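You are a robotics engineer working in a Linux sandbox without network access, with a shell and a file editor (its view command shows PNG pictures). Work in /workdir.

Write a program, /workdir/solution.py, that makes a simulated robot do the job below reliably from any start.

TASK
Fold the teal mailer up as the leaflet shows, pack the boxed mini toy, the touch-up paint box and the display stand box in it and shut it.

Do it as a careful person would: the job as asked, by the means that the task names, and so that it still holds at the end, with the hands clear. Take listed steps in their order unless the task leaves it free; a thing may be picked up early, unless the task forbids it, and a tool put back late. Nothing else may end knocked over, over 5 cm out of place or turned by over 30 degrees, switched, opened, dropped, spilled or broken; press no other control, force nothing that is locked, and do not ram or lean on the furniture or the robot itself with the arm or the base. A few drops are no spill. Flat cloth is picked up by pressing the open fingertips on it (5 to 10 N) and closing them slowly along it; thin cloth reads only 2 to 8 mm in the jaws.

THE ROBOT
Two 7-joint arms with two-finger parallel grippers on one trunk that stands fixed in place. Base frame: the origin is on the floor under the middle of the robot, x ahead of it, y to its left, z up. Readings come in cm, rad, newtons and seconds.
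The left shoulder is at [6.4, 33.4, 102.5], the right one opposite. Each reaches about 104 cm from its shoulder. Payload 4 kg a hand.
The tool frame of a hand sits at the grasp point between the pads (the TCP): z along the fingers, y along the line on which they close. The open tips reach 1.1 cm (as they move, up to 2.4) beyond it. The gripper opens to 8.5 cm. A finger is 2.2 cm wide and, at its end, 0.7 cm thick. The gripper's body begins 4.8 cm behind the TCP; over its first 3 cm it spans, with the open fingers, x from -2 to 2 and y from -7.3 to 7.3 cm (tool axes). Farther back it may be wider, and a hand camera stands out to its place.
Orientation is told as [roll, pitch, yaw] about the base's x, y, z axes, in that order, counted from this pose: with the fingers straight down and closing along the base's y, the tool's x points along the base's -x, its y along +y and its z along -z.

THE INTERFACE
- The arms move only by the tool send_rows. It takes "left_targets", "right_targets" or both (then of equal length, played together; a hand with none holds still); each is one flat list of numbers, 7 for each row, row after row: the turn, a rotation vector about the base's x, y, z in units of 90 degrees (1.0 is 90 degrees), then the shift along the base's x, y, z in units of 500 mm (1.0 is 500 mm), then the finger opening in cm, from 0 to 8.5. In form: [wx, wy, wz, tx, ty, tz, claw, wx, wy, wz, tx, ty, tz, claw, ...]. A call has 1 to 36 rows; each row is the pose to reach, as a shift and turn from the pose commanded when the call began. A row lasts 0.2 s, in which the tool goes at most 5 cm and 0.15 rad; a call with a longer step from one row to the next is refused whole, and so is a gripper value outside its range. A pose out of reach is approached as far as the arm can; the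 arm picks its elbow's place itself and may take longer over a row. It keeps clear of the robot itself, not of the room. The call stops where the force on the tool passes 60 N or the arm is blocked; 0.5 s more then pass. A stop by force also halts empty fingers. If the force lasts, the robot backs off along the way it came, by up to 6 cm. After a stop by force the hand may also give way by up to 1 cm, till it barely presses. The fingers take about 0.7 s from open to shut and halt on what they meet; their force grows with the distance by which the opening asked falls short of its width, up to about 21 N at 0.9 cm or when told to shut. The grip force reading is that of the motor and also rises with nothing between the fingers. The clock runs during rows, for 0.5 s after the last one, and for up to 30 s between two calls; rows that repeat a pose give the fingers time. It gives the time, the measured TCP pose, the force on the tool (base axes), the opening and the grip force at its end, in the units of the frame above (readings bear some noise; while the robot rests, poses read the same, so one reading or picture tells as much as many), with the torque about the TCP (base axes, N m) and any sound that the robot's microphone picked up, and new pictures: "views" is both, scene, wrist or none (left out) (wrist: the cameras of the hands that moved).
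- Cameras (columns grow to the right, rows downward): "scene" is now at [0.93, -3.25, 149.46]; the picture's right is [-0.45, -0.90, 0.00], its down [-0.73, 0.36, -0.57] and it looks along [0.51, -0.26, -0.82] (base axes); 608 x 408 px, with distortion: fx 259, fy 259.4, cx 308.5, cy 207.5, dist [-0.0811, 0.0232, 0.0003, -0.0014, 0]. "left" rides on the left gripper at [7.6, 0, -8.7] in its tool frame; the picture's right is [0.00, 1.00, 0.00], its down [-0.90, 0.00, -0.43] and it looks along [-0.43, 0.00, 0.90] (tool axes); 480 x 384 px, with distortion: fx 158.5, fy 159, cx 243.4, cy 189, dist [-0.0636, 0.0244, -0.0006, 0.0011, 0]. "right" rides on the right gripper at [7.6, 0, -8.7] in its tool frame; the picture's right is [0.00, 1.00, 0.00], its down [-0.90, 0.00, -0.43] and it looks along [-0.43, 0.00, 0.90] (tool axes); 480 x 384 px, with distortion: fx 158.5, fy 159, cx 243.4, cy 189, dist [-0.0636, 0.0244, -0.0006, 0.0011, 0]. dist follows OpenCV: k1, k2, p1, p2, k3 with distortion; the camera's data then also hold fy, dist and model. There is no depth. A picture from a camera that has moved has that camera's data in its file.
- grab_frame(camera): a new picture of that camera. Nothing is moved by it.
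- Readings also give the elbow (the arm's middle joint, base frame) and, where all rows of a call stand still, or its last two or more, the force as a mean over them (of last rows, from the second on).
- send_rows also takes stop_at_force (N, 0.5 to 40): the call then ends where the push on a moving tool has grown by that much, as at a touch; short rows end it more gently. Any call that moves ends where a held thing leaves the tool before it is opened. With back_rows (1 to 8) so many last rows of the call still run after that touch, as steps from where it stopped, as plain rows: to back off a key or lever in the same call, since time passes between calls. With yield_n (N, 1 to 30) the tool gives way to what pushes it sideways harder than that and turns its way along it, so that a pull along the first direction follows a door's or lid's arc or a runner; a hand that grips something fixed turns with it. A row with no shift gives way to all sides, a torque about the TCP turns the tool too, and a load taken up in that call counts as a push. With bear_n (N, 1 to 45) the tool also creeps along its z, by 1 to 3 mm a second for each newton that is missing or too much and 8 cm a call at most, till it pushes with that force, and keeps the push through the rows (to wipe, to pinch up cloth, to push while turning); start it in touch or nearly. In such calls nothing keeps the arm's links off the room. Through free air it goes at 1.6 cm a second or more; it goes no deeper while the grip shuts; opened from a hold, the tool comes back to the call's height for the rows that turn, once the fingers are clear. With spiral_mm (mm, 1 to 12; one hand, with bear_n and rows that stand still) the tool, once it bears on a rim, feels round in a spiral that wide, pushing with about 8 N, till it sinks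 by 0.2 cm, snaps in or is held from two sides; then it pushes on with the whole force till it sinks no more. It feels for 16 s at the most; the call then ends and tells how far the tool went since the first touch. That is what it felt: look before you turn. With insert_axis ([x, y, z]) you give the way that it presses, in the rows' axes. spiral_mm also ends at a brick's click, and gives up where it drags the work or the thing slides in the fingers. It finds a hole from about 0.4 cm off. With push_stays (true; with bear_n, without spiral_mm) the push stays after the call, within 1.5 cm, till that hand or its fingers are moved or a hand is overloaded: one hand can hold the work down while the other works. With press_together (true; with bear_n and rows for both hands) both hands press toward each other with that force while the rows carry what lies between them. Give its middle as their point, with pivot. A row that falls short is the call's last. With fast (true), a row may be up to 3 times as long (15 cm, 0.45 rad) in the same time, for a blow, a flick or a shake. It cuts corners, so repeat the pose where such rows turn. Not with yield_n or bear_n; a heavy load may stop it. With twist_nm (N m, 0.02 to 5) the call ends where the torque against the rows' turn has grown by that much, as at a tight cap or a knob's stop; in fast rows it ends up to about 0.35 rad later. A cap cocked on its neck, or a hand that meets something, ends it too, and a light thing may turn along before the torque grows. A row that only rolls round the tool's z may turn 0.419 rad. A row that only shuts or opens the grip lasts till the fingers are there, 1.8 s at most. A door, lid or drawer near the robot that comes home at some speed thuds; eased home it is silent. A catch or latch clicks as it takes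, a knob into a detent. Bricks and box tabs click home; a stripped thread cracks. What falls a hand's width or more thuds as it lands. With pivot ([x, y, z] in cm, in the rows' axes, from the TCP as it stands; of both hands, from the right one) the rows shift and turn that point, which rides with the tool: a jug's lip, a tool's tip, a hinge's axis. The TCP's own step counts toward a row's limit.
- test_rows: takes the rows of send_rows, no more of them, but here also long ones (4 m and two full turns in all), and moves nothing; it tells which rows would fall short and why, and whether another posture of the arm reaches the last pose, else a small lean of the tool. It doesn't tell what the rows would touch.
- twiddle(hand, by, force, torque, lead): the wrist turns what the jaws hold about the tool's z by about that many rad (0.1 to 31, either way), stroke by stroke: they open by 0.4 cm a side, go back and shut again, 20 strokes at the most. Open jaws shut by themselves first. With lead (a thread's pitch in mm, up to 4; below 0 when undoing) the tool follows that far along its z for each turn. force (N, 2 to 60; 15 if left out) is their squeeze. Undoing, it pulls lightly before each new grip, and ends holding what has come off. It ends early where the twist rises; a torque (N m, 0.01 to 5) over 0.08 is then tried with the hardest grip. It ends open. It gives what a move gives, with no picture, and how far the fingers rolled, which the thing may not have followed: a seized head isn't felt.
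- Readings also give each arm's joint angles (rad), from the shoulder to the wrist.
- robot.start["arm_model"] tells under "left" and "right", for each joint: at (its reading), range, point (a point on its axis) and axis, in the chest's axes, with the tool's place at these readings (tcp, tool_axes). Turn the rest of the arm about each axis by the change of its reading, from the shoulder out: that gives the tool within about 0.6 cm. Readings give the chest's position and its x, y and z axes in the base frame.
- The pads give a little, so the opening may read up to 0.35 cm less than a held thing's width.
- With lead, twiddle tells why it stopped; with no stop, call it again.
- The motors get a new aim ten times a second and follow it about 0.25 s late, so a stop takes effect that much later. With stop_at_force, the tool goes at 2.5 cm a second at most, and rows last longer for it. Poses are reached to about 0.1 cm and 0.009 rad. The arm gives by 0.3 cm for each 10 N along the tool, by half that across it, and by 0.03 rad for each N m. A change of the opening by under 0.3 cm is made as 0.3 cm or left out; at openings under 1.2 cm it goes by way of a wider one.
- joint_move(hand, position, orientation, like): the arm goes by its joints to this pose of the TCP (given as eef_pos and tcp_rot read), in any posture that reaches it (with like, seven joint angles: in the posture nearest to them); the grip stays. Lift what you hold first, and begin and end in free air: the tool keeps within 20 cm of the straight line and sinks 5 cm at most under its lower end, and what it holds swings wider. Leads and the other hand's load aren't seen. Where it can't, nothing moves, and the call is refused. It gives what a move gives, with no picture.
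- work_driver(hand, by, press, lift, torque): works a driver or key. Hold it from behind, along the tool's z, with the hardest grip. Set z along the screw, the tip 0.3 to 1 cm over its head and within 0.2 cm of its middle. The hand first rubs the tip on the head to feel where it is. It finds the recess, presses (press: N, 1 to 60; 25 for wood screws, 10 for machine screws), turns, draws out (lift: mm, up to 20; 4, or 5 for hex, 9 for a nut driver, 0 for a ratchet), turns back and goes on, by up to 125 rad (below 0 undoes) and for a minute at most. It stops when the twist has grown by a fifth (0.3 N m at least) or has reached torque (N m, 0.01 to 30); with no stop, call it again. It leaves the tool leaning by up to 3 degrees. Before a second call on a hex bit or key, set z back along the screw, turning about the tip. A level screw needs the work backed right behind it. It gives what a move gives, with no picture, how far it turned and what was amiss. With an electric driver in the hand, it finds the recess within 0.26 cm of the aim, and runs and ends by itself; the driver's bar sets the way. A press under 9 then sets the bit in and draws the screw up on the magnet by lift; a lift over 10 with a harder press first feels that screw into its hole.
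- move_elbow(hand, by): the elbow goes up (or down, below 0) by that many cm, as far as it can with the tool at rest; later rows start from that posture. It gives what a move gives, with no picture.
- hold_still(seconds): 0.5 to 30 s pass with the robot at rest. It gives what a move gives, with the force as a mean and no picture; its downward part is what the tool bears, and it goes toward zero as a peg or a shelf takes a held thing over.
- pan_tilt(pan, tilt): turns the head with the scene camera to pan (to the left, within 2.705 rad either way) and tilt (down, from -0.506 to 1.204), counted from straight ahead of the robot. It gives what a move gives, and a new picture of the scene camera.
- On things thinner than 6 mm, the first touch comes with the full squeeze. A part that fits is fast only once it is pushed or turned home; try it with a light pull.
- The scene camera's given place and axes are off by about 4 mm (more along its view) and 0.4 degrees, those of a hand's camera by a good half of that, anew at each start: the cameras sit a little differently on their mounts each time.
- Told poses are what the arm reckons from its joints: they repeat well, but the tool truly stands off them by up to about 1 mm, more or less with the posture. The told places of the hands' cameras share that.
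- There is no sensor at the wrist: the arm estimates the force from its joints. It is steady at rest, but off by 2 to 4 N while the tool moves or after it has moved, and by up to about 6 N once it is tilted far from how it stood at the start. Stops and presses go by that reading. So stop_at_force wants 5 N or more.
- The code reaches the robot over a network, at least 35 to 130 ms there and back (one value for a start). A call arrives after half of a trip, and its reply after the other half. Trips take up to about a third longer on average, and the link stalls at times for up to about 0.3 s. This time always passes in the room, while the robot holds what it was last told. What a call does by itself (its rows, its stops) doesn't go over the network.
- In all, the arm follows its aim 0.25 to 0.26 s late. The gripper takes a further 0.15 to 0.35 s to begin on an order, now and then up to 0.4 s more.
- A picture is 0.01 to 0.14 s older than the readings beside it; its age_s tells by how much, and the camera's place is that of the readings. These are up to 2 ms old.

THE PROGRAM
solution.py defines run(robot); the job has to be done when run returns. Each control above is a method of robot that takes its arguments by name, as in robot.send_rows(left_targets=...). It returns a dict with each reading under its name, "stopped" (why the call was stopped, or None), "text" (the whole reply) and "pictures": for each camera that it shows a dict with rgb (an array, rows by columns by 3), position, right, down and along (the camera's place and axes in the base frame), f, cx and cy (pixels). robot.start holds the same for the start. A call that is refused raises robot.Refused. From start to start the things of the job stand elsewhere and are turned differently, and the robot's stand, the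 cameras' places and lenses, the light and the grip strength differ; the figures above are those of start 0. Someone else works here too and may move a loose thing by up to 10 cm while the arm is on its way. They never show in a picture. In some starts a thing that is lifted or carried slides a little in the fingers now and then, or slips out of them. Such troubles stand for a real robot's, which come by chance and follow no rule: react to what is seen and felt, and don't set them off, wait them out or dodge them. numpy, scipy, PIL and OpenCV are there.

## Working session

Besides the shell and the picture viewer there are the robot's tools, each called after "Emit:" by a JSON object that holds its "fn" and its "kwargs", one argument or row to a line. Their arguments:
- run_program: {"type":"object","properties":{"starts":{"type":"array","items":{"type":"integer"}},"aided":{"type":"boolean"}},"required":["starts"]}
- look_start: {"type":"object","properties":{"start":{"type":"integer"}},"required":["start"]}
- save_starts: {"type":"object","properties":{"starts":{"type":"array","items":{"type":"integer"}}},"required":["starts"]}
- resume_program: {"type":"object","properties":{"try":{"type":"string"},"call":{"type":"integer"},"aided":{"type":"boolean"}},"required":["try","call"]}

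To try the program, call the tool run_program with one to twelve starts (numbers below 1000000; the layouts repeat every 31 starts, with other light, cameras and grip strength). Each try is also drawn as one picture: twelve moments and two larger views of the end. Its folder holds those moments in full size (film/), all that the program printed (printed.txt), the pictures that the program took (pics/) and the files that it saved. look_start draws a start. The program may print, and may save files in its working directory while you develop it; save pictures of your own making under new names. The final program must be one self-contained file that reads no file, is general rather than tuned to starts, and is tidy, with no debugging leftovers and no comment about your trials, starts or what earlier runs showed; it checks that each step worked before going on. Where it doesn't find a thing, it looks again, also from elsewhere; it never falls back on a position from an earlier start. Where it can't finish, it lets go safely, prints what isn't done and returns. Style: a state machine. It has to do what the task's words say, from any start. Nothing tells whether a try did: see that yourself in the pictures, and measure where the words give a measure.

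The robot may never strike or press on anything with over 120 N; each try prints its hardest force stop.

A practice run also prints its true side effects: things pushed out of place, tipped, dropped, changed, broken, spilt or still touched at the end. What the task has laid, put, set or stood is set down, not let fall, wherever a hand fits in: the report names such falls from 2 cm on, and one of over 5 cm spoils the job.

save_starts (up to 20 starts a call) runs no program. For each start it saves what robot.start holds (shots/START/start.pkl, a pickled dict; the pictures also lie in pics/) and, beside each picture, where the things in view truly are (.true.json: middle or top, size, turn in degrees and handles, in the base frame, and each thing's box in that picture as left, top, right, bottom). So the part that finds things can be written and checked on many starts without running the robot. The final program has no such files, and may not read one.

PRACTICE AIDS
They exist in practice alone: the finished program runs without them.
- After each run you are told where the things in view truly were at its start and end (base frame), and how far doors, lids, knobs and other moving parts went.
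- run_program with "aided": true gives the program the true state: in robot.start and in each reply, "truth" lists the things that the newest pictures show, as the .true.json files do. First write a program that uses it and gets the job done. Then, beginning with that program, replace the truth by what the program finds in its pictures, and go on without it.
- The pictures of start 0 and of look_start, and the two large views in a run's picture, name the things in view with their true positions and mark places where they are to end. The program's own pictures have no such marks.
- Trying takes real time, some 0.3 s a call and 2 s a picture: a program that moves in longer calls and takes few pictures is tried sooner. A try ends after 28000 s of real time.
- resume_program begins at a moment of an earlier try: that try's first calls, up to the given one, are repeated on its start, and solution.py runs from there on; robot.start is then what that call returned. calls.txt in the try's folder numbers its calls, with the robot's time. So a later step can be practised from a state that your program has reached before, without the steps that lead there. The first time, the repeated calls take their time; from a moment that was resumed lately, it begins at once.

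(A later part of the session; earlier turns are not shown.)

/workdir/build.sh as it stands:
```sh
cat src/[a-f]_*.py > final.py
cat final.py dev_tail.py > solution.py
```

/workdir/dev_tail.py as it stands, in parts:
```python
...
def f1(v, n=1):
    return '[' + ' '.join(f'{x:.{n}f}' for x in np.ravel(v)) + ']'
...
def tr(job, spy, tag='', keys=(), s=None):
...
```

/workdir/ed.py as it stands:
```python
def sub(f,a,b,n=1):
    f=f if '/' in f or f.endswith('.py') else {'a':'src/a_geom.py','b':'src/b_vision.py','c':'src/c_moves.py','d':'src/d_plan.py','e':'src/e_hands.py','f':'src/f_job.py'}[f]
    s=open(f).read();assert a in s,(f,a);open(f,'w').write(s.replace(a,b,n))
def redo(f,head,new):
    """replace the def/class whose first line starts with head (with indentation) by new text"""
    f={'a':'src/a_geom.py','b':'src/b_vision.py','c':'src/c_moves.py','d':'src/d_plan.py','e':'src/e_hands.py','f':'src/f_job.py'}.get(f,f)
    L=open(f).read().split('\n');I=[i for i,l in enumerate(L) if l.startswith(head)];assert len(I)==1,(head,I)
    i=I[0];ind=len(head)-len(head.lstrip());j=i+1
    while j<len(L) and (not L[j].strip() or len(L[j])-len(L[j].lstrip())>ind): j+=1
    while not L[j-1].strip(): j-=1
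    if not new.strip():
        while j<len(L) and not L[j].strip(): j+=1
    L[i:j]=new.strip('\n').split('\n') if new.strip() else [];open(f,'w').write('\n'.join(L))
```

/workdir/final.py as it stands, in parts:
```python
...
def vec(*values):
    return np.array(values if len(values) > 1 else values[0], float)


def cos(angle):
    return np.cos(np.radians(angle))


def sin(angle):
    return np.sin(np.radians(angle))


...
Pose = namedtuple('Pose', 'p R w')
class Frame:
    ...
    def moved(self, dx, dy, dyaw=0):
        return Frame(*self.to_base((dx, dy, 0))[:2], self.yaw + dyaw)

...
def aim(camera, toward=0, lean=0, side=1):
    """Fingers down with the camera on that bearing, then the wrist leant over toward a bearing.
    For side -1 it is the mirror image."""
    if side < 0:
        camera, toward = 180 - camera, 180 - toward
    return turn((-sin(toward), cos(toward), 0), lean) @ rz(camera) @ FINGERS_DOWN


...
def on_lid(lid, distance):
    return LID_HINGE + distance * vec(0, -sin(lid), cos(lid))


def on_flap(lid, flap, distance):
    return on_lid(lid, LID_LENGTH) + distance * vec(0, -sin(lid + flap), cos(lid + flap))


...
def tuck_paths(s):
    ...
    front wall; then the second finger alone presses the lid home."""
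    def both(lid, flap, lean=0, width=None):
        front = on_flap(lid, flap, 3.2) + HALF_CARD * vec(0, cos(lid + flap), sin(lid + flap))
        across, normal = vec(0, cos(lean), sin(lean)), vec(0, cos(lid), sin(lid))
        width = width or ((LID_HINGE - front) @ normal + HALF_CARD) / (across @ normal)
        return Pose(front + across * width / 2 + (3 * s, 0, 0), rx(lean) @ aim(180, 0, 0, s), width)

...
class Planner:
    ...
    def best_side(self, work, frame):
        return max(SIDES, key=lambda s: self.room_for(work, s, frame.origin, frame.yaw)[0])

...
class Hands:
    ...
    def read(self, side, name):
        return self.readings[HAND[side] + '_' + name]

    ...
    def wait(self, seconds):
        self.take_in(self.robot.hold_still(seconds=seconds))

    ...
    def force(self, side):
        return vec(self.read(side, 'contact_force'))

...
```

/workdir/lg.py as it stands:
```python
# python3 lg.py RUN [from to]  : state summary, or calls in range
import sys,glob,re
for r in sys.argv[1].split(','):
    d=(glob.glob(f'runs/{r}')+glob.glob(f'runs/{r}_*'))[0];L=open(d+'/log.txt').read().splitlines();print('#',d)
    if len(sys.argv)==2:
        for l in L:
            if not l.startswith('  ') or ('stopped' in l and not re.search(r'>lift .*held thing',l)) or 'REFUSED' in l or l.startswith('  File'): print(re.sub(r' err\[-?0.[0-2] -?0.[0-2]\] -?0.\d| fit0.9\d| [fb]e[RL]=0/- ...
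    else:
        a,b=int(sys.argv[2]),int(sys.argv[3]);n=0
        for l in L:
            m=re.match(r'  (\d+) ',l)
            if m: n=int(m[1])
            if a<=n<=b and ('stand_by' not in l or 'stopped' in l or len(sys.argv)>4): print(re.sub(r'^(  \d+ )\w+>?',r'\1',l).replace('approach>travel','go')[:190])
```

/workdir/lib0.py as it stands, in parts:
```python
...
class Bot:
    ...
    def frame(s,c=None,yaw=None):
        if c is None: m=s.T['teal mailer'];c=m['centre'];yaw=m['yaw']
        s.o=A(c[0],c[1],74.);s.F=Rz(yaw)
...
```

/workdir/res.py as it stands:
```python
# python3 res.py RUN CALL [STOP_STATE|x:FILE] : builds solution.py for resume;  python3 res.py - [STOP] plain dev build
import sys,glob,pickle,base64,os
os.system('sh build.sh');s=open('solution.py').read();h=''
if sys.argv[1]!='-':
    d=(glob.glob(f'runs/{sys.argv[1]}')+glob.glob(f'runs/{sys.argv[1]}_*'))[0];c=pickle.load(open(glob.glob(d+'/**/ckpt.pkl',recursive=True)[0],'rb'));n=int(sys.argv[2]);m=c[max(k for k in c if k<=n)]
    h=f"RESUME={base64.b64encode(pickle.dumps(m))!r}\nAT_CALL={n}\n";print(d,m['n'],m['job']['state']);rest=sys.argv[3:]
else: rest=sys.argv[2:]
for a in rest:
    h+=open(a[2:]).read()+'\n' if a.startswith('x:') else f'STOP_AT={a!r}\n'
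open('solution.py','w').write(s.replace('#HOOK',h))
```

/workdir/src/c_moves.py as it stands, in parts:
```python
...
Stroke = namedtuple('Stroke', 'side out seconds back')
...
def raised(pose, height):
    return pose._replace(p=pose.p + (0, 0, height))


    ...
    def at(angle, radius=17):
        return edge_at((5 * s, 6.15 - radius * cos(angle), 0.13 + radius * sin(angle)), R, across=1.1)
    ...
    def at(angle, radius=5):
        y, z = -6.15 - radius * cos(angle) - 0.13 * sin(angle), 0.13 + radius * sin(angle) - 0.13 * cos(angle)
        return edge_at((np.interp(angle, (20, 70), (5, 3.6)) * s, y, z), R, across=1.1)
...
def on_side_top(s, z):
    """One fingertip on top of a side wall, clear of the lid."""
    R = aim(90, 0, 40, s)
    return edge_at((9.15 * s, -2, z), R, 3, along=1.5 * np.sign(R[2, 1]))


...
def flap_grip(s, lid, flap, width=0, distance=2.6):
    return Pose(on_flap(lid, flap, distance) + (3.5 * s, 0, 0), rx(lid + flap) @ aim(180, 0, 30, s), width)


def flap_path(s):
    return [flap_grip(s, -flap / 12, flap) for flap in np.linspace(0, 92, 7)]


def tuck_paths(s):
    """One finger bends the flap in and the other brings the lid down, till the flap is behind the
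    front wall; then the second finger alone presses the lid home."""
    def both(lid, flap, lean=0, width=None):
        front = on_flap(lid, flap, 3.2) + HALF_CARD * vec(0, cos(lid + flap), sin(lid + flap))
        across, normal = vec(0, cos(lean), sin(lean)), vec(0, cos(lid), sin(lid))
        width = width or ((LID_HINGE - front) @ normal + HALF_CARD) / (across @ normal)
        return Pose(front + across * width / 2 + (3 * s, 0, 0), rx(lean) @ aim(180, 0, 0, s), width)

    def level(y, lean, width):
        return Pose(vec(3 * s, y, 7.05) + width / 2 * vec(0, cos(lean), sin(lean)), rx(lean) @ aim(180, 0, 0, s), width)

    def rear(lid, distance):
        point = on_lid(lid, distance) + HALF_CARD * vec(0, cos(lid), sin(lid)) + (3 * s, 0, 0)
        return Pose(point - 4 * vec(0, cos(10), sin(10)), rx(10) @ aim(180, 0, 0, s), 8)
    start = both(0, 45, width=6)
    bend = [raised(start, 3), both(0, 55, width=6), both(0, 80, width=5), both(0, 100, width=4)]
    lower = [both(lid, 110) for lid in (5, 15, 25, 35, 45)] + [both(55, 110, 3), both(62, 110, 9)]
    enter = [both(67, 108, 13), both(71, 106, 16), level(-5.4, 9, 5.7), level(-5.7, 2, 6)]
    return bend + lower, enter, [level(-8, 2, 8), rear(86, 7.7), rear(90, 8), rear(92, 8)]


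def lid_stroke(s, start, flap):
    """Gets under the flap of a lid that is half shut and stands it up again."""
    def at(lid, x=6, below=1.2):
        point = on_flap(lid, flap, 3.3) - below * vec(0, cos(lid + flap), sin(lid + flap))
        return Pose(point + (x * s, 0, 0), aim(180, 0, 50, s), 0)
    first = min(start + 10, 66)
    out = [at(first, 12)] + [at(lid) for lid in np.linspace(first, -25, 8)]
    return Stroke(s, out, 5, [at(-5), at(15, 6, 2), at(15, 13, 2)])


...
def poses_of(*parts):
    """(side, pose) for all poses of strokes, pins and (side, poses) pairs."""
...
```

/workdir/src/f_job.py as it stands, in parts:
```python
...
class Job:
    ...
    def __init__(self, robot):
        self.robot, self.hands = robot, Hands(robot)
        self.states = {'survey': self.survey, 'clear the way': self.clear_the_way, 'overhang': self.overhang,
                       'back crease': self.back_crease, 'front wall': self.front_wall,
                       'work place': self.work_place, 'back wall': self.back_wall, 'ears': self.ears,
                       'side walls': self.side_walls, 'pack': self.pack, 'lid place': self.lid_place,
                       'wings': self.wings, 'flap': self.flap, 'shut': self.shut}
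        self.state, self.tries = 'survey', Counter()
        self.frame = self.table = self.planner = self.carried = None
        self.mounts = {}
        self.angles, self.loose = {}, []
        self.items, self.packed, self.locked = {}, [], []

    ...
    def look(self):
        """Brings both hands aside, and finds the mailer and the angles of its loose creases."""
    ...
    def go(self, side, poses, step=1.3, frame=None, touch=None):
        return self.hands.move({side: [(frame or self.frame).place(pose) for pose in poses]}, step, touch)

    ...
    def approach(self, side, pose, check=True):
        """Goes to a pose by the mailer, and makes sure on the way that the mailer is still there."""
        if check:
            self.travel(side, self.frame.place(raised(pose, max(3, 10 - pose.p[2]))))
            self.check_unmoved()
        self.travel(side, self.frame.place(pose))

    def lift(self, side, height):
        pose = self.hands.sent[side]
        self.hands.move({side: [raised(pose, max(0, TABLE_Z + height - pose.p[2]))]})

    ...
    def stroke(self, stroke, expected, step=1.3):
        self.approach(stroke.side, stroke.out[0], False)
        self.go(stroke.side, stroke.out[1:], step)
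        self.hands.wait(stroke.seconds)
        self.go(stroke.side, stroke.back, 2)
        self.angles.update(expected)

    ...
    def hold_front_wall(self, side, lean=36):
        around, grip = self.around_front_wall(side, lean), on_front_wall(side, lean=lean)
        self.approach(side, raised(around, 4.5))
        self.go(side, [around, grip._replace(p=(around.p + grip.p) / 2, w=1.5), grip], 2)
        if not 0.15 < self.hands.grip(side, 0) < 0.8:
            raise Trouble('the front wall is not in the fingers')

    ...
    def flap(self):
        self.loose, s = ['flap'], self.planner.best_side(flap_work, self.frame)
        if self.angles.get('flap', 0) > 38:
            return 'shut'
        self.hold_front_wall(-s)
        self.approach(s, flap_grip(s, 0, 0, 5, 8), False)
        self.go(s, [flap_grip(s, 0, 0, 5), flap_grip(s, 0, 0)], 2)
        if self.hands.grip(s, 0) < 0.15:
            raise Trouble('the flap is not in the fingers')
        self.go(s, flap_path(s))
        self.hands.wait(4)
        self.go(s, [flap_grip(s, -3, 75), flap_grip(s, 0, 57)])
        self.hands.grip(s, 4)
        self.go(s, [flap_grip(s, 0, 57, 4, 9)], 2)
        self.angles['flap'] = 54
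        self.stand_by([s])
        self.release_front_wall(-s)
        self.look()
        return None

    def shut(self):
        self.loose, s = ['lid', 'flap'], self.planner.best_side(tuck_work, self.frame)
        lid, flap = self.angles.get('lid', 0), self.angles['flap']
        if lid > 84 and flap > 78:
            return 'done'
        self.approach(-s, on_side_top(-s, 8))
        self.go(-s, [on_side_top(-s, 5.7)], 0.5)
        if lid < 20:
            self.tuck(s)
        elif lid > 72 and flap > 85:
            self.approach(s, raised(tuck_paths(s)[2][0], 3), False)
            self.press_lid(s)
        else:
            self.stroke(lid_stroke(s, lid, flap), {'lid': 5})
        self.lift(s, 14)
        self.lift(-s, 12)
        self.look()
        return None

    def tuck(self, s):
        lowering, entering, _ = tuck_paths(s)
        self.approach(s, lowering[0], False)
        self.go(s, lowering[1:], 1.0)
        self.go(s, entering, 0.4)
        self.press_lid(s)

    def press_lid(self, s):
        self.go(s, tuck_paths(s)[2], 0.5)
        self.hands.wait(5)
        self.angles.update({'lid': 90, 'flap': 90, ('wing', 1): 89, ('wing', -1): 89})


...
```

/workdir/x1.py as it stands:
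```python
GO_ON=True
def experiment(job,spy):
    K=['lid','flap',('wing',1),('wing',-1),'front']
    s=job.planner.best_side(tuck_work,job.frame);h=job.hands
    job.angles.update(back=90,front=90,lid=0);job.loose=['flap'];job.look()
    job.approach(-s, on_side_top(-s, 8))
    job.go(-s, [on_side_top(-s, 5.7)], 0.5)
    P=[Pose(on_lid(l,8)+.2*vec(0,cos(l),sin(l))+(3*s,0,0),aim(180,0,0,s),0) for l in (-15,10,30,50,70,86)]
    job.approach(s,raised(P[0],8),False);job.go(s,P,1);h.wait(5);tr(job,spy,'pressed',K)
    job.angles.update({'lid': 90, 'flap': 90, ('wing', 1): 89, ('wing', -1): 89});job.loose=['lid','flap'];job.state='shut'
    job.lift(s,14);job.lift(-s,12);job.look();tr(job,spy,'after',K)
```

```bash
cd /workdir && python3 lg.py 052 430 500 | cut -c1-170
```

```text
# runs/052_start18
after    434 d[-0.0 -0.0]-0.3 lid=45.0 flap=50.8 wR=87.9 wL=87.9 front=90.0
  435 go r14 p[10.2 -2.0 10.0] F[0 -0 -2] w3.04
  437 go r3 p[10.3 -2.0 7.0] F[-2 0 -2] w3.04
  438  r5 p[10.3 -1.9 5.3] F[1 -3 10] w3.15
  439 stroke>go l12 p[-12.0 -6.4 11.0] F[0 1 -1] w0.00 Q[-1.0 1.3 -1.5 2.5 -1.0 -0.6 2.3]
  440 stroke l26 p[-6.0 8.9 19.7] F[1 -1 -0] w0.00 Q[-0.9 1.6 -2.0 2.0 -1.7 -1.1 3.1]
  441 stroke>wait r0 p[10.3 -1.9 5.3] F[0 -3 10] w3.15 l0 p[-6.0 8.9 19.7] F[1 -1 -1] w0.00 Q[-0.9 1.6 -2.0 2.0 -1.7 -1.1 3.1]
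  442 stroke l10 p[-13.1 -0.7 17.6] F[2 -1 -1] w0.00
  443 lift l1 p[-13.0 -0.7 17.6] F[2 -1 -1] w0.00
  444 lift r3 p[10.3 -2.0 12.0] F[-0 0 -3] w3.04
== shut 434-450 t1024 M(53.4 8.7 -59) err[0.1 0.3] 1.3 fit0.96 lid=-4/-5 flap=45/41
  451 go r14 p[10.3 -2.0 10.0] F[1 -2 -2] w3.04
  453 go r3 p[10.3 -2.0 7.0] F[-1 1 -2] w3.04
  454  r5 p[10.2 -2.0 5.4] F[2 -2 7] w3.15
  455 tuck>go>make_way l10 p[-31.4 1.0 27.0] F[0 -0 -0] w0.00
  456 tuck>go>make_way>unwind r0 p[10.3 -2.0 5.4] F[1 -3 8] w3.15 l0 p[-31.3 1.0 27.0] F[1 -2 0] w0.00
  457 tuck>go l24 p[-3.0 7.1 23.6] F[-2 -1 -1] w5.95
  458 tuck l22 p[-3.0 -2.2 9.3] F[-1 0 2] w5.14
  459 tuck l10 p[-3.0 -2.7 7.3] F[-0 -1 3] w6.09
  460 tuck>press_lid l10 p[-3.0 -5.6 6.0] F[-2 2 10] w8.22
  461 tuck>press_lid>wait r0 p[10.2 -1.9 5.4] F[1 -2 9] w3.15 l0 p[-3.0 -5.5 6.0] F[-2 2 9] w8.19
  462 lift l3 p[-3.0 -5.6 13.9] F[-1 -1 0] w8.08
  463 lift r3 p[10.3 -2.0 11.9] F[-1 -2 -2] w3.04
== shut 450-469 t1085 M(52.9 8.6 -59) err[0.1 -0.0] -0.2 fit0.96 lid=57/56 flap=43/46
  470 go r14 p[10.2 -2.0 10.0] F[1 -1 -1] w3.01
  472 go r3 p[10.3 -2.0 7.0] F[0 0 -1] w3.01
  473  r5 p[10.2 -2.0 5.4] F[0 -4 10] w3.11
  474 stroke>go l7 p[-12.5 -6.3 9.5] F[0 0 0] w0.00 Q[-1.0 1.3 -1.5 2.5 -1.0 -0.6 2.3]
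!! shut 474 Trouble('a hand fell short of its goal')
== shut 469-474 t1097 M(52.9 8.6 -59) err[0.1 -0.0] -0.2 fit0.96 lid=57/56 flap=43/46
  475 let_go>grip l6 p[-12.6 -6.2 9.5] F[1 0 0] w2.48 Q[-1.0 1.3 -1.5 2.5 -1.0 -0.6 2.3]
  476 let_go l5 p[-17.1 -6.1 13.4] F[1 -1 -0] w2.48 Q[-1.3 1.1 -1.5 2.5 -1.4 -0.3 2.7]
  477 let_go>lift l1 p[-17.1 -6.1 13.4] F[1 -1 -0] w2.48 Q[-1.3 1.1 -1.5 2.5 -1.4 -0.3 2.7]
  478 let_go>grip r6 p[10.3 -2.0 4.7] F[-1 0 -1] w5.60
  479 let_go r5 p[14.2 -2.0 9.3] F[-1 0 -1] w5.60
  480 let_go>lift r2 p[14.1 -2.0 13.0] F[-0 0 -1] w5.60
  483 go r14 p[10.3 -2.0 10.0] F[1 -1 -3] w3.01
  485 go r3 p[10.3 -2.0 6.9] F[-2 -2 -2] w3.01
  486  r5 p[10.3 -2.0 5.1] F[-0 -2 4] w3.04
  487 stroke>go>make_way l10 p[-31.2 1.3 27.0] F[0 -1 -1] w0.00
  488 stroke>go>make_way>unwind r0 p[10.3 -1.9 5.1] F[-0 -2 4] w3.08 l0 p[-31.2 1.2 26.9] F[1 -0 -0] w0.00
  489 stroke>go l16 p[-13.8 -6.4 10.7] F[1 0 1] w0.00 Q[-1.0 0.9 -1.2 2.5 -0.6 -0.3 1.7]
!! shut 489 Trouble('a hand fell short of its goal')
== shut 482-489 t1138 M(52.9 8.6 -59) err[0.6 -0.1] -0.2 fit0.96 lid=57/54 flap=43/46
  490 let_go>grip l6 p[-13.8 -6.4 10.7] F[1 -0 1] w2.48 Q[-1.0 0.9 -1.2 2.5 -0.6 -0.3 1.7]
  491 let_go l5 p[-18.0 -6.4 14.9] F[2 -1 -2] w2.48 Q[-1.3 0.7 -1.3 2.5 -0.6 0.1 1.7]
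  492 let_go>lift l1 p[-18.0 -6.4 14.9] F[2 -1 -2] w2.48 Q[-1.3 0.7 -1.3 2.5 -0.6 0.1 1.7]
  493 let_go>grip r6 p[10.2 -2.0 4.7] F[-1 1 -1] w5.56
  494 let_go r5 p[14.1 -2.0 9.3] F[-0 -1 -1] w5.56
  495 let_go>lift r2 p[14.1 -2.0 12.9] F[0 -2 -3] w5.56
```

```bash
cd /workdir && python3 - <<'E'
from ed import *
sub('c','def tuck_paths(s):','def tuck_paths(s, start=0):')
sub('c','''    start = both(0, 45, width=6)
    bend = [raised(start, 3), both(0, 55, width=6), both(0, 80, width=5), both(0, 100, width=4)]
    lower = [both(lid, 110) for lid in (5, 15, 25, 35, 45)]''','''    behind = both(start - 5, 28, width=6)
    bend = [raised(behind, 3), behind, both(start, 55, width=6), both(start, 80, width=5), both(start, 100, width=4)]
    lower = [both(lid, 110) for lid in np.linspace(start + 5, 45, 5)]''')
sub('c','''def flap_path(s):
    return [flap_grip(s, -flap / 12, flap) for flap in np.linspace(0, 92, 7)]''','''def flap_path(s, start=0):
    return [flap_grip(s, -flap / 12, flap) for flap in np.linspace(start, 92, 7)]''')
sub('c','np.linspace(first, -25, 8)]\n    return Stroke(s, out, 5, [at(-5), at(15, 6, 2), at(15, 13, 2)])','np.linspace(first, -14, 8)]\n    return Stroke(s, out, 4, [at(0), at(20, 6, 2), at(20, 13, 2)])')
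sub('c','aim(180, 0, 50, s), 0)\n    first','aim(180, 0, 46, s), 0)\n    first')
open('src/c_moves.py','a').write('''

def reopening_work(s):
    return poses_of(lid_stroke(s, 55, 55), (-s, [on_side_top(-s, 6)]))
''')
sub('f',"""        self.loose, s = ['flap'], self.planner.best_side(flap_work, self.frame)
        if self.angles.get('flap', 0) > 38:
            return 'shut'
        self.hold_front_wall(-s)
        self.approach(s, flap_grip(s, 0, 0, 5, 8), False)
        self.go(s, [flap_grip(s, 0, 0, 5), flap_grip(s, 0, 0)], 2)""","""        self.loose, s = ['flap'], self.planner.best_side(flap_work, self.frame)
        lid, flap = self.angles.get('lid', 0), self.angles.get('flap', 0)
        if flap > 40:
            return 'shut'
        self.hold_front_wall(-s)
        self.approach(s, flap_grip(s, lid, flap, 5, 8), False)
        self.go(s, [flap_grip(s, lid, flap, 5), flap_grip(s, lid, flap)], 2)""")
sub('f',"self.go(s, flap_path(s))","self.go(s, flap_path(s, flap))")
sub('f',"self.angles['flap'] = 54","self.angles.update({'lid': 0, 'flap': 54})")
redo('f','    def shut(self):','''
    def shut(self):
        """Tucks the flap in and presses the lid home. A lid whose flap missed is stood up for a new go."""
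        self.loose, lid, flap = ['lid', 'flap'], self.angles['lid'], self.angles['flap']
        if lid > 84 and flap > 78:
            return 'done'
        missed = lid > 20 and not (lid > 70 and flap > 85)
        s = self.planner.best_side(reopening_work if missed else tuck_work, self.frame)
        self.approach(-s, on_side_top(-s, 8))
        self.go(-s, [on_side_top(-s, 5.7)], 0.5)
        if missed:
            self.stroke(lid_stroke(s, lid, flap), {'lid': 5})
        else:
            self.tuck(s, lid)
        self.lift(s, 14)
        self.lift(-s, 12)
        self.look()
        return 'lid place' if missed and self.angles['lid'] <= 20 else None
''')
redo('f','    def tuck(self, s):','''
    def tuck(self, s, lid):
        lowering, entering, pressing = tuck_paths(s, lid)
        if lid > 70:
            self.approach(s, raised(pressing[0], 3), False)
        else:
            self.approach(s, lowering[0], False)
            self.go(s, lowering[1:], 1.0)
            self.go(s, entering, 0.4)
        self.go(s, pressing, 0.5)
        self.hands.wait(5)
        self.angles.update({'lid': 90, 'flap': 90, ('wing', 1): 89, ('wing', -1): 89})
''')
redo('f','    def press_lid(self, s):','')
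sub('f',"self.angles, self.loose = {}, []","self.angles, self.loose = {'lid': 0}, []")
E
sed -i 's/for l in (-15,10,30,50,70,86)/for l in (-15,10,30,50,70,80)/; s/on_lid(l,8)/on_lid(l,10)/' x1.py; grep -n "lid" src/f_job.py | grep "get("; python3 res.py 049_start18 412 x:x1.py
```

```text
55:        return View(picture, self.hands.solids(), camera, self.mounts.get(camera, np.zeros(6)))
581:        lid, flap = self.angles.get('lid', 0), self.angles.get('flap', 0)
runs/049_start18 412 flap
```

Emit:
{"fn": "resume_program", "kwargs": {
  "try": "runs/049_start18",
  "call": 412,
  "aided": true
}}

```text
start 18: the program ran to its end; ended at 1020 s after 38 calls; force stops 0; side effects: none; picture: runs/053_start18/film.png
truly, at the start (base frame, cm): teal mailer middle [58.9, -0.2, 74.1], turned -26.0 degrees; boxed mini toy middle [48.3, 26.0, 75.3], turned 23.0 degrees; teal mailer inside top [59.1, 0.1, 74.3], turned -26.0 degrees; touch-up paint box middle [85.6, 6.9, 74.9], turned -122.0 degrees; display stand box middle [82.0, 0.5, 74.8], turned -121.0 degrees; teal mailer left lid wing middle [57.4, 21.0, 74.1], turned to 0.0 degrees (shut 90.0, open 0.0); teal mailer front wall middle [54.9, -8.6, 74.1], turned to 0.0 degrees (shut 90.0, open 0.0); teal mailer left back ear middle [52.3, 13.1, 74.1], turned to 0.0 degrees (shut 90.0, open 0.0); teal mailer right front ear middle [65.6, -13.6, 74.1], turned to -0.0 degrees (shut 90.0, open 0.0); teal mailer left front ear middle [44.4, -3.4, 74.1], turned to -0.0 degrees (shut 90.0, open 0.0); teal mailer left inner wall middle [41.4, 8.1, 74.1], turned to 0.0 degrees (shut 90.0, open 0.0); teal mailer left wall top middle [44.5, 6.7, 74.1], turned to 0.0 degrees (shut 90.0, open 0.0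); teal mailer left outer wall middle [47.7, 5.2, 74.1], turned to 0.0 degrees (shut 90.0, open 0.0); teal mailer lid middle [66.9, 16.4, 74.1], turned to -0.0 degrees (shut 90.0, open 0.0); teal mailer right outer wall middle [70.2, -5.6, 74.1], turned to 0.0 degrees (shut 90.0, open 0.0); teal mailer back wall middle [63.0, 8.2, 74.1], turned to -0.0 degrees (shut 90.0, open 0.0)
truly, at the end (base frame, cm): teal mailer left wall top middle [40.6, 10.5, 80.4], turned to 94.3 degrees (shut 90.0, open 0.0); teal mailer front wall middle [45.5, 0.6, 77.3], turned to 89.1 degrees (shut 90.0, open 0.0); teal mailer tuck flap middle [45.6, 0.9, 77.4], turned to 89.8 degrees (shut 90.0, open 0.0); teal mailer right wall top middle [56.4, 1.6, 80.4], turned to 91.2 degrees (shut 90.0, open 0.0); teal mailer left lid wing middle [41.3, 10.1, 78.0], turned to 89.0 degrees (shut 90.0, open 0.0); teal mailer left outer wall middle [40.4, 10.6, 77.3], turned to 89.6 degrees (shut 90.0, open 0.0); teal mailer left inner wall middle [41.0, 10.3, 77.3], turned to 85.0 degrees (shut 90.0, open 0.0); teal mailer right lid wing middle [55.7, 2.0, 78.0], turned to 89.0 degrees (shut 90.0, open 0.0); teal mailer right outer wall middle [56.6, 1.4, 77.3], turned to 89.6 degrees (shut 90.0, open 0.0); teal mailer right inner wall middle [56.0, 1.8, 77.3], turned to 88.1 degrees (shut 90.0, open 0.0); teal mailer back wall middle [51.5, 11.3, 77.3], turned to 91.2 degrees (shut 90.0, open 0.0); teal mailer lid middle [48.5, 6.1, 80.3], turned to 89.8 degrees (shut 90.0, open 0.0)
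truly, parts that move: teal mailer left lid wing turns from 90 (shut) to 0 (open) degrees: 0 at the start, 0 to 89 on the way, 89 at the end; teal mailer front wall turns from 90 (shut) to 0 (open) degrees: 0 at the start, 0 to 90 on the way, 89.1 at the end; teal mailer left back ear turns from 90 (shut) to 0 (open) degrees: 0 at the start, 0 to 0 on the way, 0 at the end; teal mailer right front ear turns from 90 (shut) to 0 (open) degrees: -0 at the start, -0 to 90 on the way, 89.5 at the end; teal mailer left front ear turns from 90 (shut) to 0 (open) degrees: -0 at the start, -0 to 89.5 on the way, 89.5 at the end; teal mailer left inner wall turns from 90 (shut) to 0 (open) degrees: 0 at the start, 0 to 85 on the way, 85 at the end; teal mailer left wall top turns from 90 (shut) to 0 (open) degrees: 0 at the start, 0 to 95 on the way, 94.3 at the end; teal mailer left outer wall turns from 90 (shut) to 0 (open) degrees: 0 at the start, 0 to 89.6 on the way, 89.6 at the end
pressed  424 d[0.5 -7.7]41.2 lid=34.5 flap=50.4 wR=86.3 wL=86.1 front=90.0
after    433 d[0.1 -0.0]-0.0 lid=17.6 flap=50.4 wR=82.3 wL=84.1 front=90.0
The mailer is folded, packed and shut.
```

```bash
cd /workdir && python3 lg.py 053 | cut -c1-170
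```

```text
# runs/053_start18
pressed  424 d[0.5 -7.7]41.2 lid=34.5 flap=50.4 wR=86.3 wL=86.1 front=90.0
after    433 d[0.1 -0.0]-0.0 lid=17.6 flap=50.4 wR=82.3 wL=84.1 front=90.0
== shut 433-450 M(48.5 6.0 -30) lid=91/90 flap=91/90
real 156 s
```

```bash
cd /workdir && sed -i 's/for l in (-15,10,30,50,70,80)/for l in (-15,10,30,50,70,86)/; s/on_lid(l,10)/on_lid(l,7.5)/; s/on_side_top(-s, 5.7)/on_side_top(-s, 5.0)/' x1.py; python3 res.py 049_start18 412 x:x1.py
```

```text
runs/049_start18 412 flap
```

Emit:
{"fn": "resume_program", "kwargs": {
  "try": "runs/049_start18",
  "call": 412,
  "aided": true
}}

```text
start 18: the program ran to its end; ended at 1192 s after 114 calls; force stops 0; side effects: none; picture: runs/054_start18/film.png
truly, at the start (base frame, cm): teal mailer middle [58.9, -0.2, 74.1], turned -26.0 degrees; boxed mini toy middle [48.3, 26.0, 75.3], turned 23.0 degrees; teal mailer inside top [59.1, 0.1, 74.3], turned -26.0 degrees; touch-up paint box middle [85.6, 6.9, 74.9], turned -122.0 degrees; display stand box middle [82.0, 0.5, 74.8], turned -121.0 degrees; teal mailer left lid wing middle [57.4, 21.0, 74.1], turned to 0.0 degrees (shut 90.0, open 0.0); teal mailer front wall middle [54.9, -8.6, 74.1], turned to 0.0 degrees (shut 90.0, open 0.0); teal mailer left back ear middle [52.3, 13.1, 74.1], turned to 0.0 degrees (shut 90.0, open 0.0); teal mailer right front ear middle [65.6, -13.6, 74.1], turned to -0.0 degrees (shut 90.0, open 0.0); teal mailer left front ear middle [44.4, -3.4, 74.1], turned to -0.0 degrees (shut 90.0, open 0.0); teal mailer left inner wall middle [41.4, 8.1, 74.1], turned to 0.0 degrees (shut 90.0, open 0.0); teal mailer left wall top middle [44.5, 6.7, 74.1], turned to 0.0 degrees (shut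 90.0, open 0.0); teal mailer left outer wall middle [47.7, 5.2, 74.1], turned to 0.0 degrees (shut 90.0, open 0.0); teal mailer lid middle [66.9, 16.4, 74.1], turned to -0.0 degrees (shut 90.0, open 0.0); teal mailer right outer wall middle [70.2, -5.6, 74.1], turned to 0.0 degrees (shut 90.0, open 0.0); teal mailer back wall middle [63.0, 8.2, 74.1], turned to -0.0 degrees (shut 90.0, open 0.0)
truly, at the end (base frame, cm): teal mailer middle [56.1, 8.3, 74.1], turned -85.0 degrees; boxed mini toy middle [57.0, 8.2, 75.6], turned -83.0 degrees; teal mailer inside top [56.5, 8.3, 74.3], turned -85.0 degrees; touch-up paint box middle [56.3, 13.2, 75.2], turned -85.0 degrees; display stand box middle [57.7, 3.3, 75.1], turned -77.0 degrees; teal mailer right lid wing middle [60.8, 0.1, 86.6], turned to 82.3 degrees (shut 90.0, open 0.0); teal mailer left lid wing middle [59.4, 17.0, 86.6], turned to 84.0 degrees (shut 90.0, open 0.0); teal mailer right wall top middle [56.8, -0.7, 80.4], turned to 93.2 degrees (shut 90.0, open 0.0); teal mailer left wall top middle [55.4, 17.3, 80.4], turned to 94.3 degrees (shut 90.0, open 0.0); teal mailer right outer wall middle [56.9, -1.0, 77.3], turned to 89.6 degrees (shut 90.0, open 0.0); teal mailer left front ear middle [52.0, 17.0, 77.1], turned to 89.6 degrees (shut 90.0, open 0.0); teal mailer right front ear middle [53.5, -1.0, 77.1], turned to 89.5 degrees (shut 90.0, open 0.0); teal mailer left outer wall middle [55.4, 17.6, 77.3], turned to 89.6 degrees (shut 90.0, open 0.0); teal mailer right inner wall middle [56.8, -0.3, 77.3], turned to 86.2 degrees (shut 90.0, open 0.0); teal mailer left inner wall middle [55.4, 16.9, 77.3], turned to 85.1 degrees (shut 90.0, open 0.0); teal mailer tuck flap middle [60.7, 8.7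, 94.6], turned to 40.7 degrees (shut 90.0, open 0.0)
truly, parts that move: teal mailer left lid wing turns from 90 (shut) to 0 (open) degrees: 0 at the start, 0 to 88.6 on the way, 84 at the end; teal mailer front wall turns from 90 (shut) to 0 (open) degrees: 0 at the start, 0 to 90.5 on the way, 90.5 at the end; teal mailer left back ear turns from 90 (shut) to 0 (open) degrees: 0 at the start, 0 to 0 on the way, 0 at the end; teal mailer right front ear turns from 90 (shut) to 0 (open) degrees: -0 at the start, -0 to 90.1 on the way, 89.5 at the end; teal mailer left front ear turns from 90 (shut) to 0 (open) degrees: -0 at the start, -0 to 89.6 on the way, 89.6 at the end; teal mailer left inner wall turns from 90 (shut) to 0 (open) degrees: 0 at the start, 0 to 85.1 on the way, 85.1 at the end; teal mailer left wall top turns from 90 (shut) to 0 (open) degrees: 0 at the start, 0 to 94.9 on the way, 94.3 at the end; teal mailer left outer wall turns from 90 (shut) to 0 (open) degrees: 0 at the start, 0 to 89.6 on the way, 89.6 at the end
pressed  425 d[-0.7 -2.1]12.2 lid=80.7 flap=51.1 wR=88.4 wL=88.5 front=90.0
after    434 d[-0.0 0.1]-0.2 lid=49.6 flap=51.1 wR=88.0 wL=88.0 front=90.0
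Not done: lid place, wings, flap, shut
```

```bash
cd /workdir && python3 lg.py 054 | cut -c1-170
```

```text
# runs/054_start18
pressed  425 d[-0.7 -2.1]12.2 lid=80.7 flap=51.1 wR=88.4 wL=88.5 front=90.0
after    434 d[-0.0 0.1]-0.2 lid=49.6 flap=51.1 wR=88.0 wL=88.0 front=90.0
== shut 434-449 M(55.7 8.9 -69) err[0.1 0.6] 0.8 lid=3/1 flap=47/41
== lid place 449-462 M(56.2 8.2 -84) err[0.1 0.4] -0.0 lid=4/1 flap=50/41 mini@[0.1 0.9 1.6]2 paint@[-4.9 0.6 1.2]0 stand@[5.1 1.2 1.1]8
== shut 462-479 M(56.1 8.2 -86) lid=57/55 flap=43/45
== shut 479-494 M(56.7 8.1 -86) err[0.1 0.5] -0.4 lid=3/0 flap=45/41
== shut 494-511 M(56.0 8.3 -85) lid=58/56 flap=44/46
== shut 511-526 M(56.6 8.2 -85) err[0.1 0.5] -0.2 lid=3/-0 flap=40/41
real 404 s
```

```bash
cd /workdir && python3 - <<'E'
from ed import *
sub('c','''    def both(lid, flap, lean=0, width=None):
        front = on_flap(lid, flap, 3.2) +''','''    def both(lid, flap, lean=0, width=None, distance=3.2):
        front = on_flap(lid, flap, distance) +''')
sub('c','''    behind = both(start - 5, 28, width=6)
    bend = [raised(behind, 3), behind, both(start, 55, width=6), both(start, 80, width=5), both(start, 100, width=4)]
    lower = [both(lid, 110) for lid in np.linspace(start + 5, 45, 5)]''','''    bend = [both(start + lid, flap, 0, width, distance) for lid, flap, width, distance in (
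        (-5, 20, 6, 7), (0, 32, 6, 4.2), (1, 52, 6, 4.3), (6, 62, 6, 4.3), (9, 80, 5.5, 4), (10, 100, 4.5, 3.6))]
    lower = [both(lid, 110) for lid in np.linspace(start + 14, 45, 4)]''')
sub('f',"""        return 'lid place' if missed and self.angles['lid'] <= 20 else None
""","""        if missed and self.angles['lid'] <= 20:
            self.loose, self.angles['flap'] = [], min(self.angles['flap'], 40)
            return 'lid place'
        return None
""")
E
cat > x1.py <<'E'
def experiment(job,spy):
    K=['lid','flap']
    s=job.planner.best_side(tuck_work,job.frame);h=job.hands
    def T(tag):
        tr(job,spy,tag,K);print('      F',f1(h.force(s)@job.frame.R,0),'w%.2f/%.2f'%(h.read(s,'gripper_width'),h.sent[s].w))
    job.approach(-s, on_side_top(-s, 8))
    job.go(-s, [on_side_top(-s, 5.7)], 0.5)
    lowering, entering, pressing = tuck_paths(s)
    f0=job.frame
    for dy in (0.2,-0.9):
        job.frame=f0.moved(0,dy)
        job.approach(s, lowering[0], False)
        job.go(s, lowering[1:4], 1.0);T('62')
        job.go(s, lowering[4:5], 1.0);T('80')
        job.go(s, lowering[5:6], 1.0);T('100')
        job.go(s, lowering[6:7], 1.0);T('110')
        job.go(s, lowering[6::-1], 2);T('back')
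E
python3 res.py 049_start18 412 x:x1.py
```

```text
runs/049_start18 412 flap
```

Emit:
{"fn": "resume_program", "kwargs": {
  "try": "runs/049_start18",
  "call": 412,
  "aided": true
}}

```text
start 18: the program ran to its end; ended at 969 s after 26 calls; force stops 0; side effects: mailer right roll is still touched; picture: runs/055_start18/film.png
truly, at the start (base frame, cm): teal mailer middle [58.9, -0.2, 74.1], turned -26.0 degrees; boxed mini toy middle [48.3, 26.0, 75.3], turned 23.0 degrees; teal mailer inside top [59.1, 0.1, 74.3], turned -26.0 degrees; touch-up paint box middle [85.6, 6.9, 74.9], turned -122.0 degrees; display stand box middle [82.0, 0.5, 74.8], turned -121.0 degrees; teal mailer left lid wing middle [57.4, 21.0, 74.1], turned to 0.0 degrees (shut 90.0, open 0.0); teal mailer front wall middle [54.9, -8.6, 74.1], turned to 0.0 degrees (shut 90.0, open 0.0); teal mailer left back ear middle [52.3, 13.1, 74.1], turned to 0.0 degrees (shut 90.0, open 0.0); teal mailer right front ear middle [65.6, -13.6, 74.1], turned to -0.0 degrees (shut 90.0, open 0.0); teal mailer left front ear middle [44.4, -3.4, 74.1], turned to -0.0 degrees (shut 90.0, open 0.0); teal mailer left inner wall middle [41.4, 8.1, 74.1], turned to 0.0 degrees (shut 90.0, open 0.0); teal mailer left wall top middle [44.5, 6.7, 74.1], turned to 0.0 degrees (shut 90.0, open 0.0); teal mailer left outer wall middle [47.7, 5.2, 74.1], turned to 0.0 degrees (shut 90.0, open 0.0); teal mailer lid middle [66.9, 16.4, 74.1], turned to -0.0 degrees (shut 90.0, open 0.0); teal mailer right outer wall middle [70.2, -5.6, 74.1], turned to 0.0 degrees (shut 90.0, open 0.0); teal mailer back wall middle [63.0, 8.2, 74.1], turned to -0.0 degrees (shut 90.0, open 0.0)
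truly, at the end (base frame, cm): teal mailer middle [57.1, 8.8, 74.1], turned -81.0 degrees; boxed mini toy middle [58.0, 8.8, 75.6], turned -80.0 degrees; teal mailer inside top [57.5, 8.8, 74.3], turned -81.0 degrees; touch-up paint box middle [57.0, 13.6, 75.2], turned -82.0 degrees; display stand box middle [59.0, 3.9, 75.1], turned -73.0 degrees; teal mailer right wall top middle [58.4, -0.1, 80.4], turned to 90.6 degrees (shut 90.0, open 0.0); teal mailer right outer wall middle [58.5, -0.5, 77.3], turned to 90.3 degrees (shut 90.0, open 0.0); teal mailer right inner wall middle [58.4, 0.3, 77.3], turned to 88.8 degrees (shut 90.0, open 0.0); teal mailer right front ear middle [55.1, -0.6, 77.2], turned to 89.9 degrees (shut 90.0, open 0.0); teal mailer right lid wing middle [61.8, 0.8, 86.4], turned to 81.9 degrees (shut 90.0, open 0.0); teal mailer tuck flap middle [60.1, 9.2, 93.6], turned to 61.4 degrees (shut 90.0, open 0.0); teal mailer front wall middle [51.0, 7.8, 77.3], turned to 90.0 degrees (shut 90.0, open 0.0); teal mailer back wall middle [63.1, 9.7, 77.3], turned to 91.0 degrees (shut 90.0, open 0.0); teal mailer lid middle [62.8, 9.6, 86.4], turned to 1.5 degrees (shut 90.0, open 0.0); teal mailer left lid wing middle [59.2, 17.6, 86.4], turned to 84.0 degrees (shut 90.0, open 0.0); teal mailer left inner wall middle [55.8, 17.3, 77.3], turned to 85.0 degrees (shut 90.0, open 0.0)
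truly, parts that move: teal mailer left lid wing turns from 90 (shut) to 0 (open) degrees: 0 at the start, 0 to 84 on the way, 84 at the end; teal mailer front wall turns from 90 (shut) to 0 (open) degrees: 0 at the start, 0 to 90 on the way, 90 at the end; teal mailer left back ear turns from 90 (shut) to 0 (open) degrees: 0 at the start, 0 to 0 on the way, 0 at the end; teal mailer right front ear turns from 90 (shut) to 0 (open) degrees: -0 at the start, -0 to 90 on the way, 89.9 at the end; teal mailer left front ear turns from 90 (shut) to 0 (open) degrees: -0 at the start, -0 to 89.5 on the way, 89.5 at the end; teal mailer left inner wall turns from 90 (shut) to 0 (open) degrees: 0 at the start, 0 to 85 on the way, 85 at the end; teal mailer left wall top turns from 90 (shut) to 0 (open) degrees: 0 at the start, 0 to 94.4 on the way, 94.4 at the end; teal mailer left outer wall turns from 90 (shut) to 0 (open) degrees: 0 at the start, 0 to 89.6 on the way, 89.6 at the end
62       419 d[-0.2 -0.7]0.1 lid=5.6 flap=60.6
      F [-0 0 2] w6.05/6.00
80       421 d[-0.2 -0.7]0.1 lid=7.3 flap=81.0
      F [1 -1 3] w5.56/5.50
100      423 d[-0.2 -0.7]0.1 lid=6.3 flap=103.2
      F [-0 -2 6] w4.51/4.50
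110      425 d[-0.2 -0.7]0.1 lid=7.9 flap=113.1
      F [-1 -2 6] w3.33/3.27
back     427 d[-0.2 -0.7]0.1 lid=1.5 flap=61.4
      F [-1 -0 -0] w6.05/6.00
62       430 d[-0.2 0.4]0.1 lid=5.6 flap=65.4
      F [0 0 1] w6.05/6.00
80       432 d[-0.2 0.4]0.1 lid=6.9 flap=82.2
      F [0 -1 3] w5.56/5.50
100      434 d[-0.2 0.4]0.1 lid=6.1 flap=99.8
      F [-0 -1 4] w4.55/4.50
110      436 d[-0.2 0.4]0.1 lid=12.6 flap=104.9
      F [-1 1 6] w3.39/3.27
back     438 d[-0.2 0.4]0.1 lid=1.5 flap=61.4
      F [-0 -2 -1] w6.05/6.00
```

```bash
cd /workdir && cat > x1.py <<'E'
GO_ON=True
def experiment(job,spy):
    K=['lid','flap',('wing',1),('wing',-1),'front']
    s=job.planner.best_side(tuck_work,job.frame);h=job.hands
    job.angles.update(back=90,front=90,lid=0);job.loose=['flap'];job.look()
    job.approach(-s, on_side_top(-s, 8))
    job.go(-s, [on_side_top(-s, 5.0)], 0.5)
    P=[Pose(on_lid(l,7.5)+.2*vec(0,cos(l),sin(l))+(3*s,0,0),aim(180,0,0,s),0) for l in (-15,10,30,50,70,86)]
    job.approach(s,raised(P[0],8),False);job.go(s,P,1);h.wait(5);tr(job,spy,'pressed',K)
    job.angles.update({'lid': 90, 'flap': 90, ('wing', 1): 89, ('wing', -1): 89});job.loose=['lid','flap'];job.state='shut'
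    job.lift(s,14);job.lift(-s,12);job.look();tr(job,spy,'after',K)
E
python3 res.py 049_start18 412 x:x1.py
```

```text
runs/049_start18 412 flap
```

Emit:
{"fn": "resume_program", "kwargs": {
  "try": "runs/049_start18",
  "call": 412,
  "aided": true
}}

```text
start 18: the program ran to its end; ended at 1130 s after 86 calls; force stops 0; side effects: none; picture: runs/056_start18/film.png
truly, at the start (base frame, cm): teal mailer middle [58.9, -0.2, 74.1], turned -26.0 degrees; boxed mini toy middle [48.3, 26.0, 75.3], turned 23.0 degrees; teal mailer inside top [59.1, 0.1, 74.3], turned -26.0 degrees; touch-up paint box middle [85.6, 6.9, 74.9], turned -122.0 degrees; display stand box middle [82.0, 0.5, 74.8], turned -121.0 degrees; teal mailer left lid wing middle [57.4, 21.0, 74.1], turned to 0.0 degrees (shut 90.0, open 0.0); teal mailer front wall middle [54.9, -8.6, 74.1], turned to 0.0 degrees (shut 90.0, open 0.0); teal mailer left back ear middle [52.3, 13.1, 74.1], turned to 0.0 degrees (shut 90.0, open 0.0); teal mailer right front ear middle [65.6, -13.6, 74.1], turned to -0.0 degrees (shut 90.0, open 0.0); teal mailer left front ear middle [44.4, -3.4, 74.1], turned to -0.0 degrees (shut 90.0, open 0.0); teal mailer left inner wall middle [41.4, 8.1, 74.1], turned to 0.0 degrees (shut 90.0, open 0.0); teal mailer left wall top middle [44.5, 6.7, 74.1], turned to 0.0 degrees (shut 90.0, open 0.0); teal mailer left outer wall middle [47.7, 5.2, 74.1], turned to 0.0 degrees (shut 90.0, open 0.0); teal mailer lid middle [66.9, 16.4, 74.1], turned to -0.0 degrees (shut 90.0, open 0.0); teal mailer right outer wall middle [70.2, -5.6, 74.1], turned to 0.0 degrees (shut 90.0, open 0.0); teal mailer back wall middle [63.0, 8.2, 74.1], turned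 to -0.0 degrees (shut 90.0, open 0.0)
truly, at the end (base frame, cm): teal mailer right wall top middle [57.0, -0.6, 80.4], turned to 94.2 degrees (shut 90.0, open 0.0); teal mailer left wall top middle [54.8, 17.3, 80.4], turned to 94.2 degrees (shut 90.0, open 0.0); teal mailer right outer wall middle [57.1, -0.9, 77.3], turned to 89.6 degrees (shut 90.0, open 0.0); teal mailer left outer wall middle [54.8, 17.6, 77.3], turned to 89.6 degrees (shut 90.0, open 0.0); teal mailer right lid wing middle [56.9, 0.2, 78.0], turned to 88.2 degrees (shut 90.0, open 0.0); teal mailer left lid wing middle [54.9, 16.5, 78.0], turned to 89.0 degrees (shut 90.0, open 0.0); teal mailer right inner wall middle [57.0, -0.2, 77.3], turned to 85.9 degrees (shut 90.0, open 0.0); teal mailer left inner wall middle [54.9, 16.9, 77.3], turned to 85.1 degrees (shut 90.0, open 0.0); teal mailer lid middle [55.9, 8.4, 80.3], turned to 89.8 degrees (shut 90.0, open 0.0); teal mailer tuck flap middle [50.1, 7.6, 77.4], turned to 89.8 degrees (shut 90.0, open 0.0); teal mailer front wall middle [49.8, 7.6, 77.3], turned to 89.1 degrees (shut 90.0, open 0.0); teal mailer back wall middle [62.0, 9.1, 77.3], turned to 91.2 degrees (shut 90.0, open 0.0); mailer leaflet middle [89.8, 32.9, 88.2], turned -44.0 degrees
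truly, parts that move: teal mailer left lid wing turns from 90 (shut) to 0 (open) degrees: 0 at the start, 0 to 89 on the way, 89 at the end; teal mailer front wall turns from 90 (shut) to 0 (open) degrees: 0 at the start, 0 to 90.2 on the way, 89.1 at the end; teal mailer left back ear turns from 90 (shut) to 0 (open) degrees: 0 at the start, 0 to 0 on the way, 0 at the end; teal mailer right front ear turns from 90 (shut) to 0 (open) degrees: -0 at the start, -0 to 90.1 on the way, 89.5 at the end; teal mailer left front ear turns from 90 (shut) to 0 (open) degrees: -0 at the start, -0 to 89.5 on the way, 89.5 at the end; teal mailer left inner wall turns from 90 (shut) to 0 (open) degrees: 0 at the start, 0 to 85.1 on the way, 85.1 at the end; teal mailer left wall top turns from 90 (shut) to 0 (open) degrees: 0 at the start, 0 to 94.9 on the way, 94.2 at the end; teal mailer left outer wall turns from 90 (shut) to 0 (open) degrees: 0 at the start, 0 to 89.6 on the way, 89.6 at the end
pressed  425 d[-0.6 -2.2]12.2 lid=80.5 flap=51.0 wR=88.3 wL=88.5 front=90.0
after    434 d[-0.0 0.1]0.5 lid=49.6 flap=51.0 wR=88.1 wL=88.0 front=90.0
The mailer is folded, packed and shut.
```

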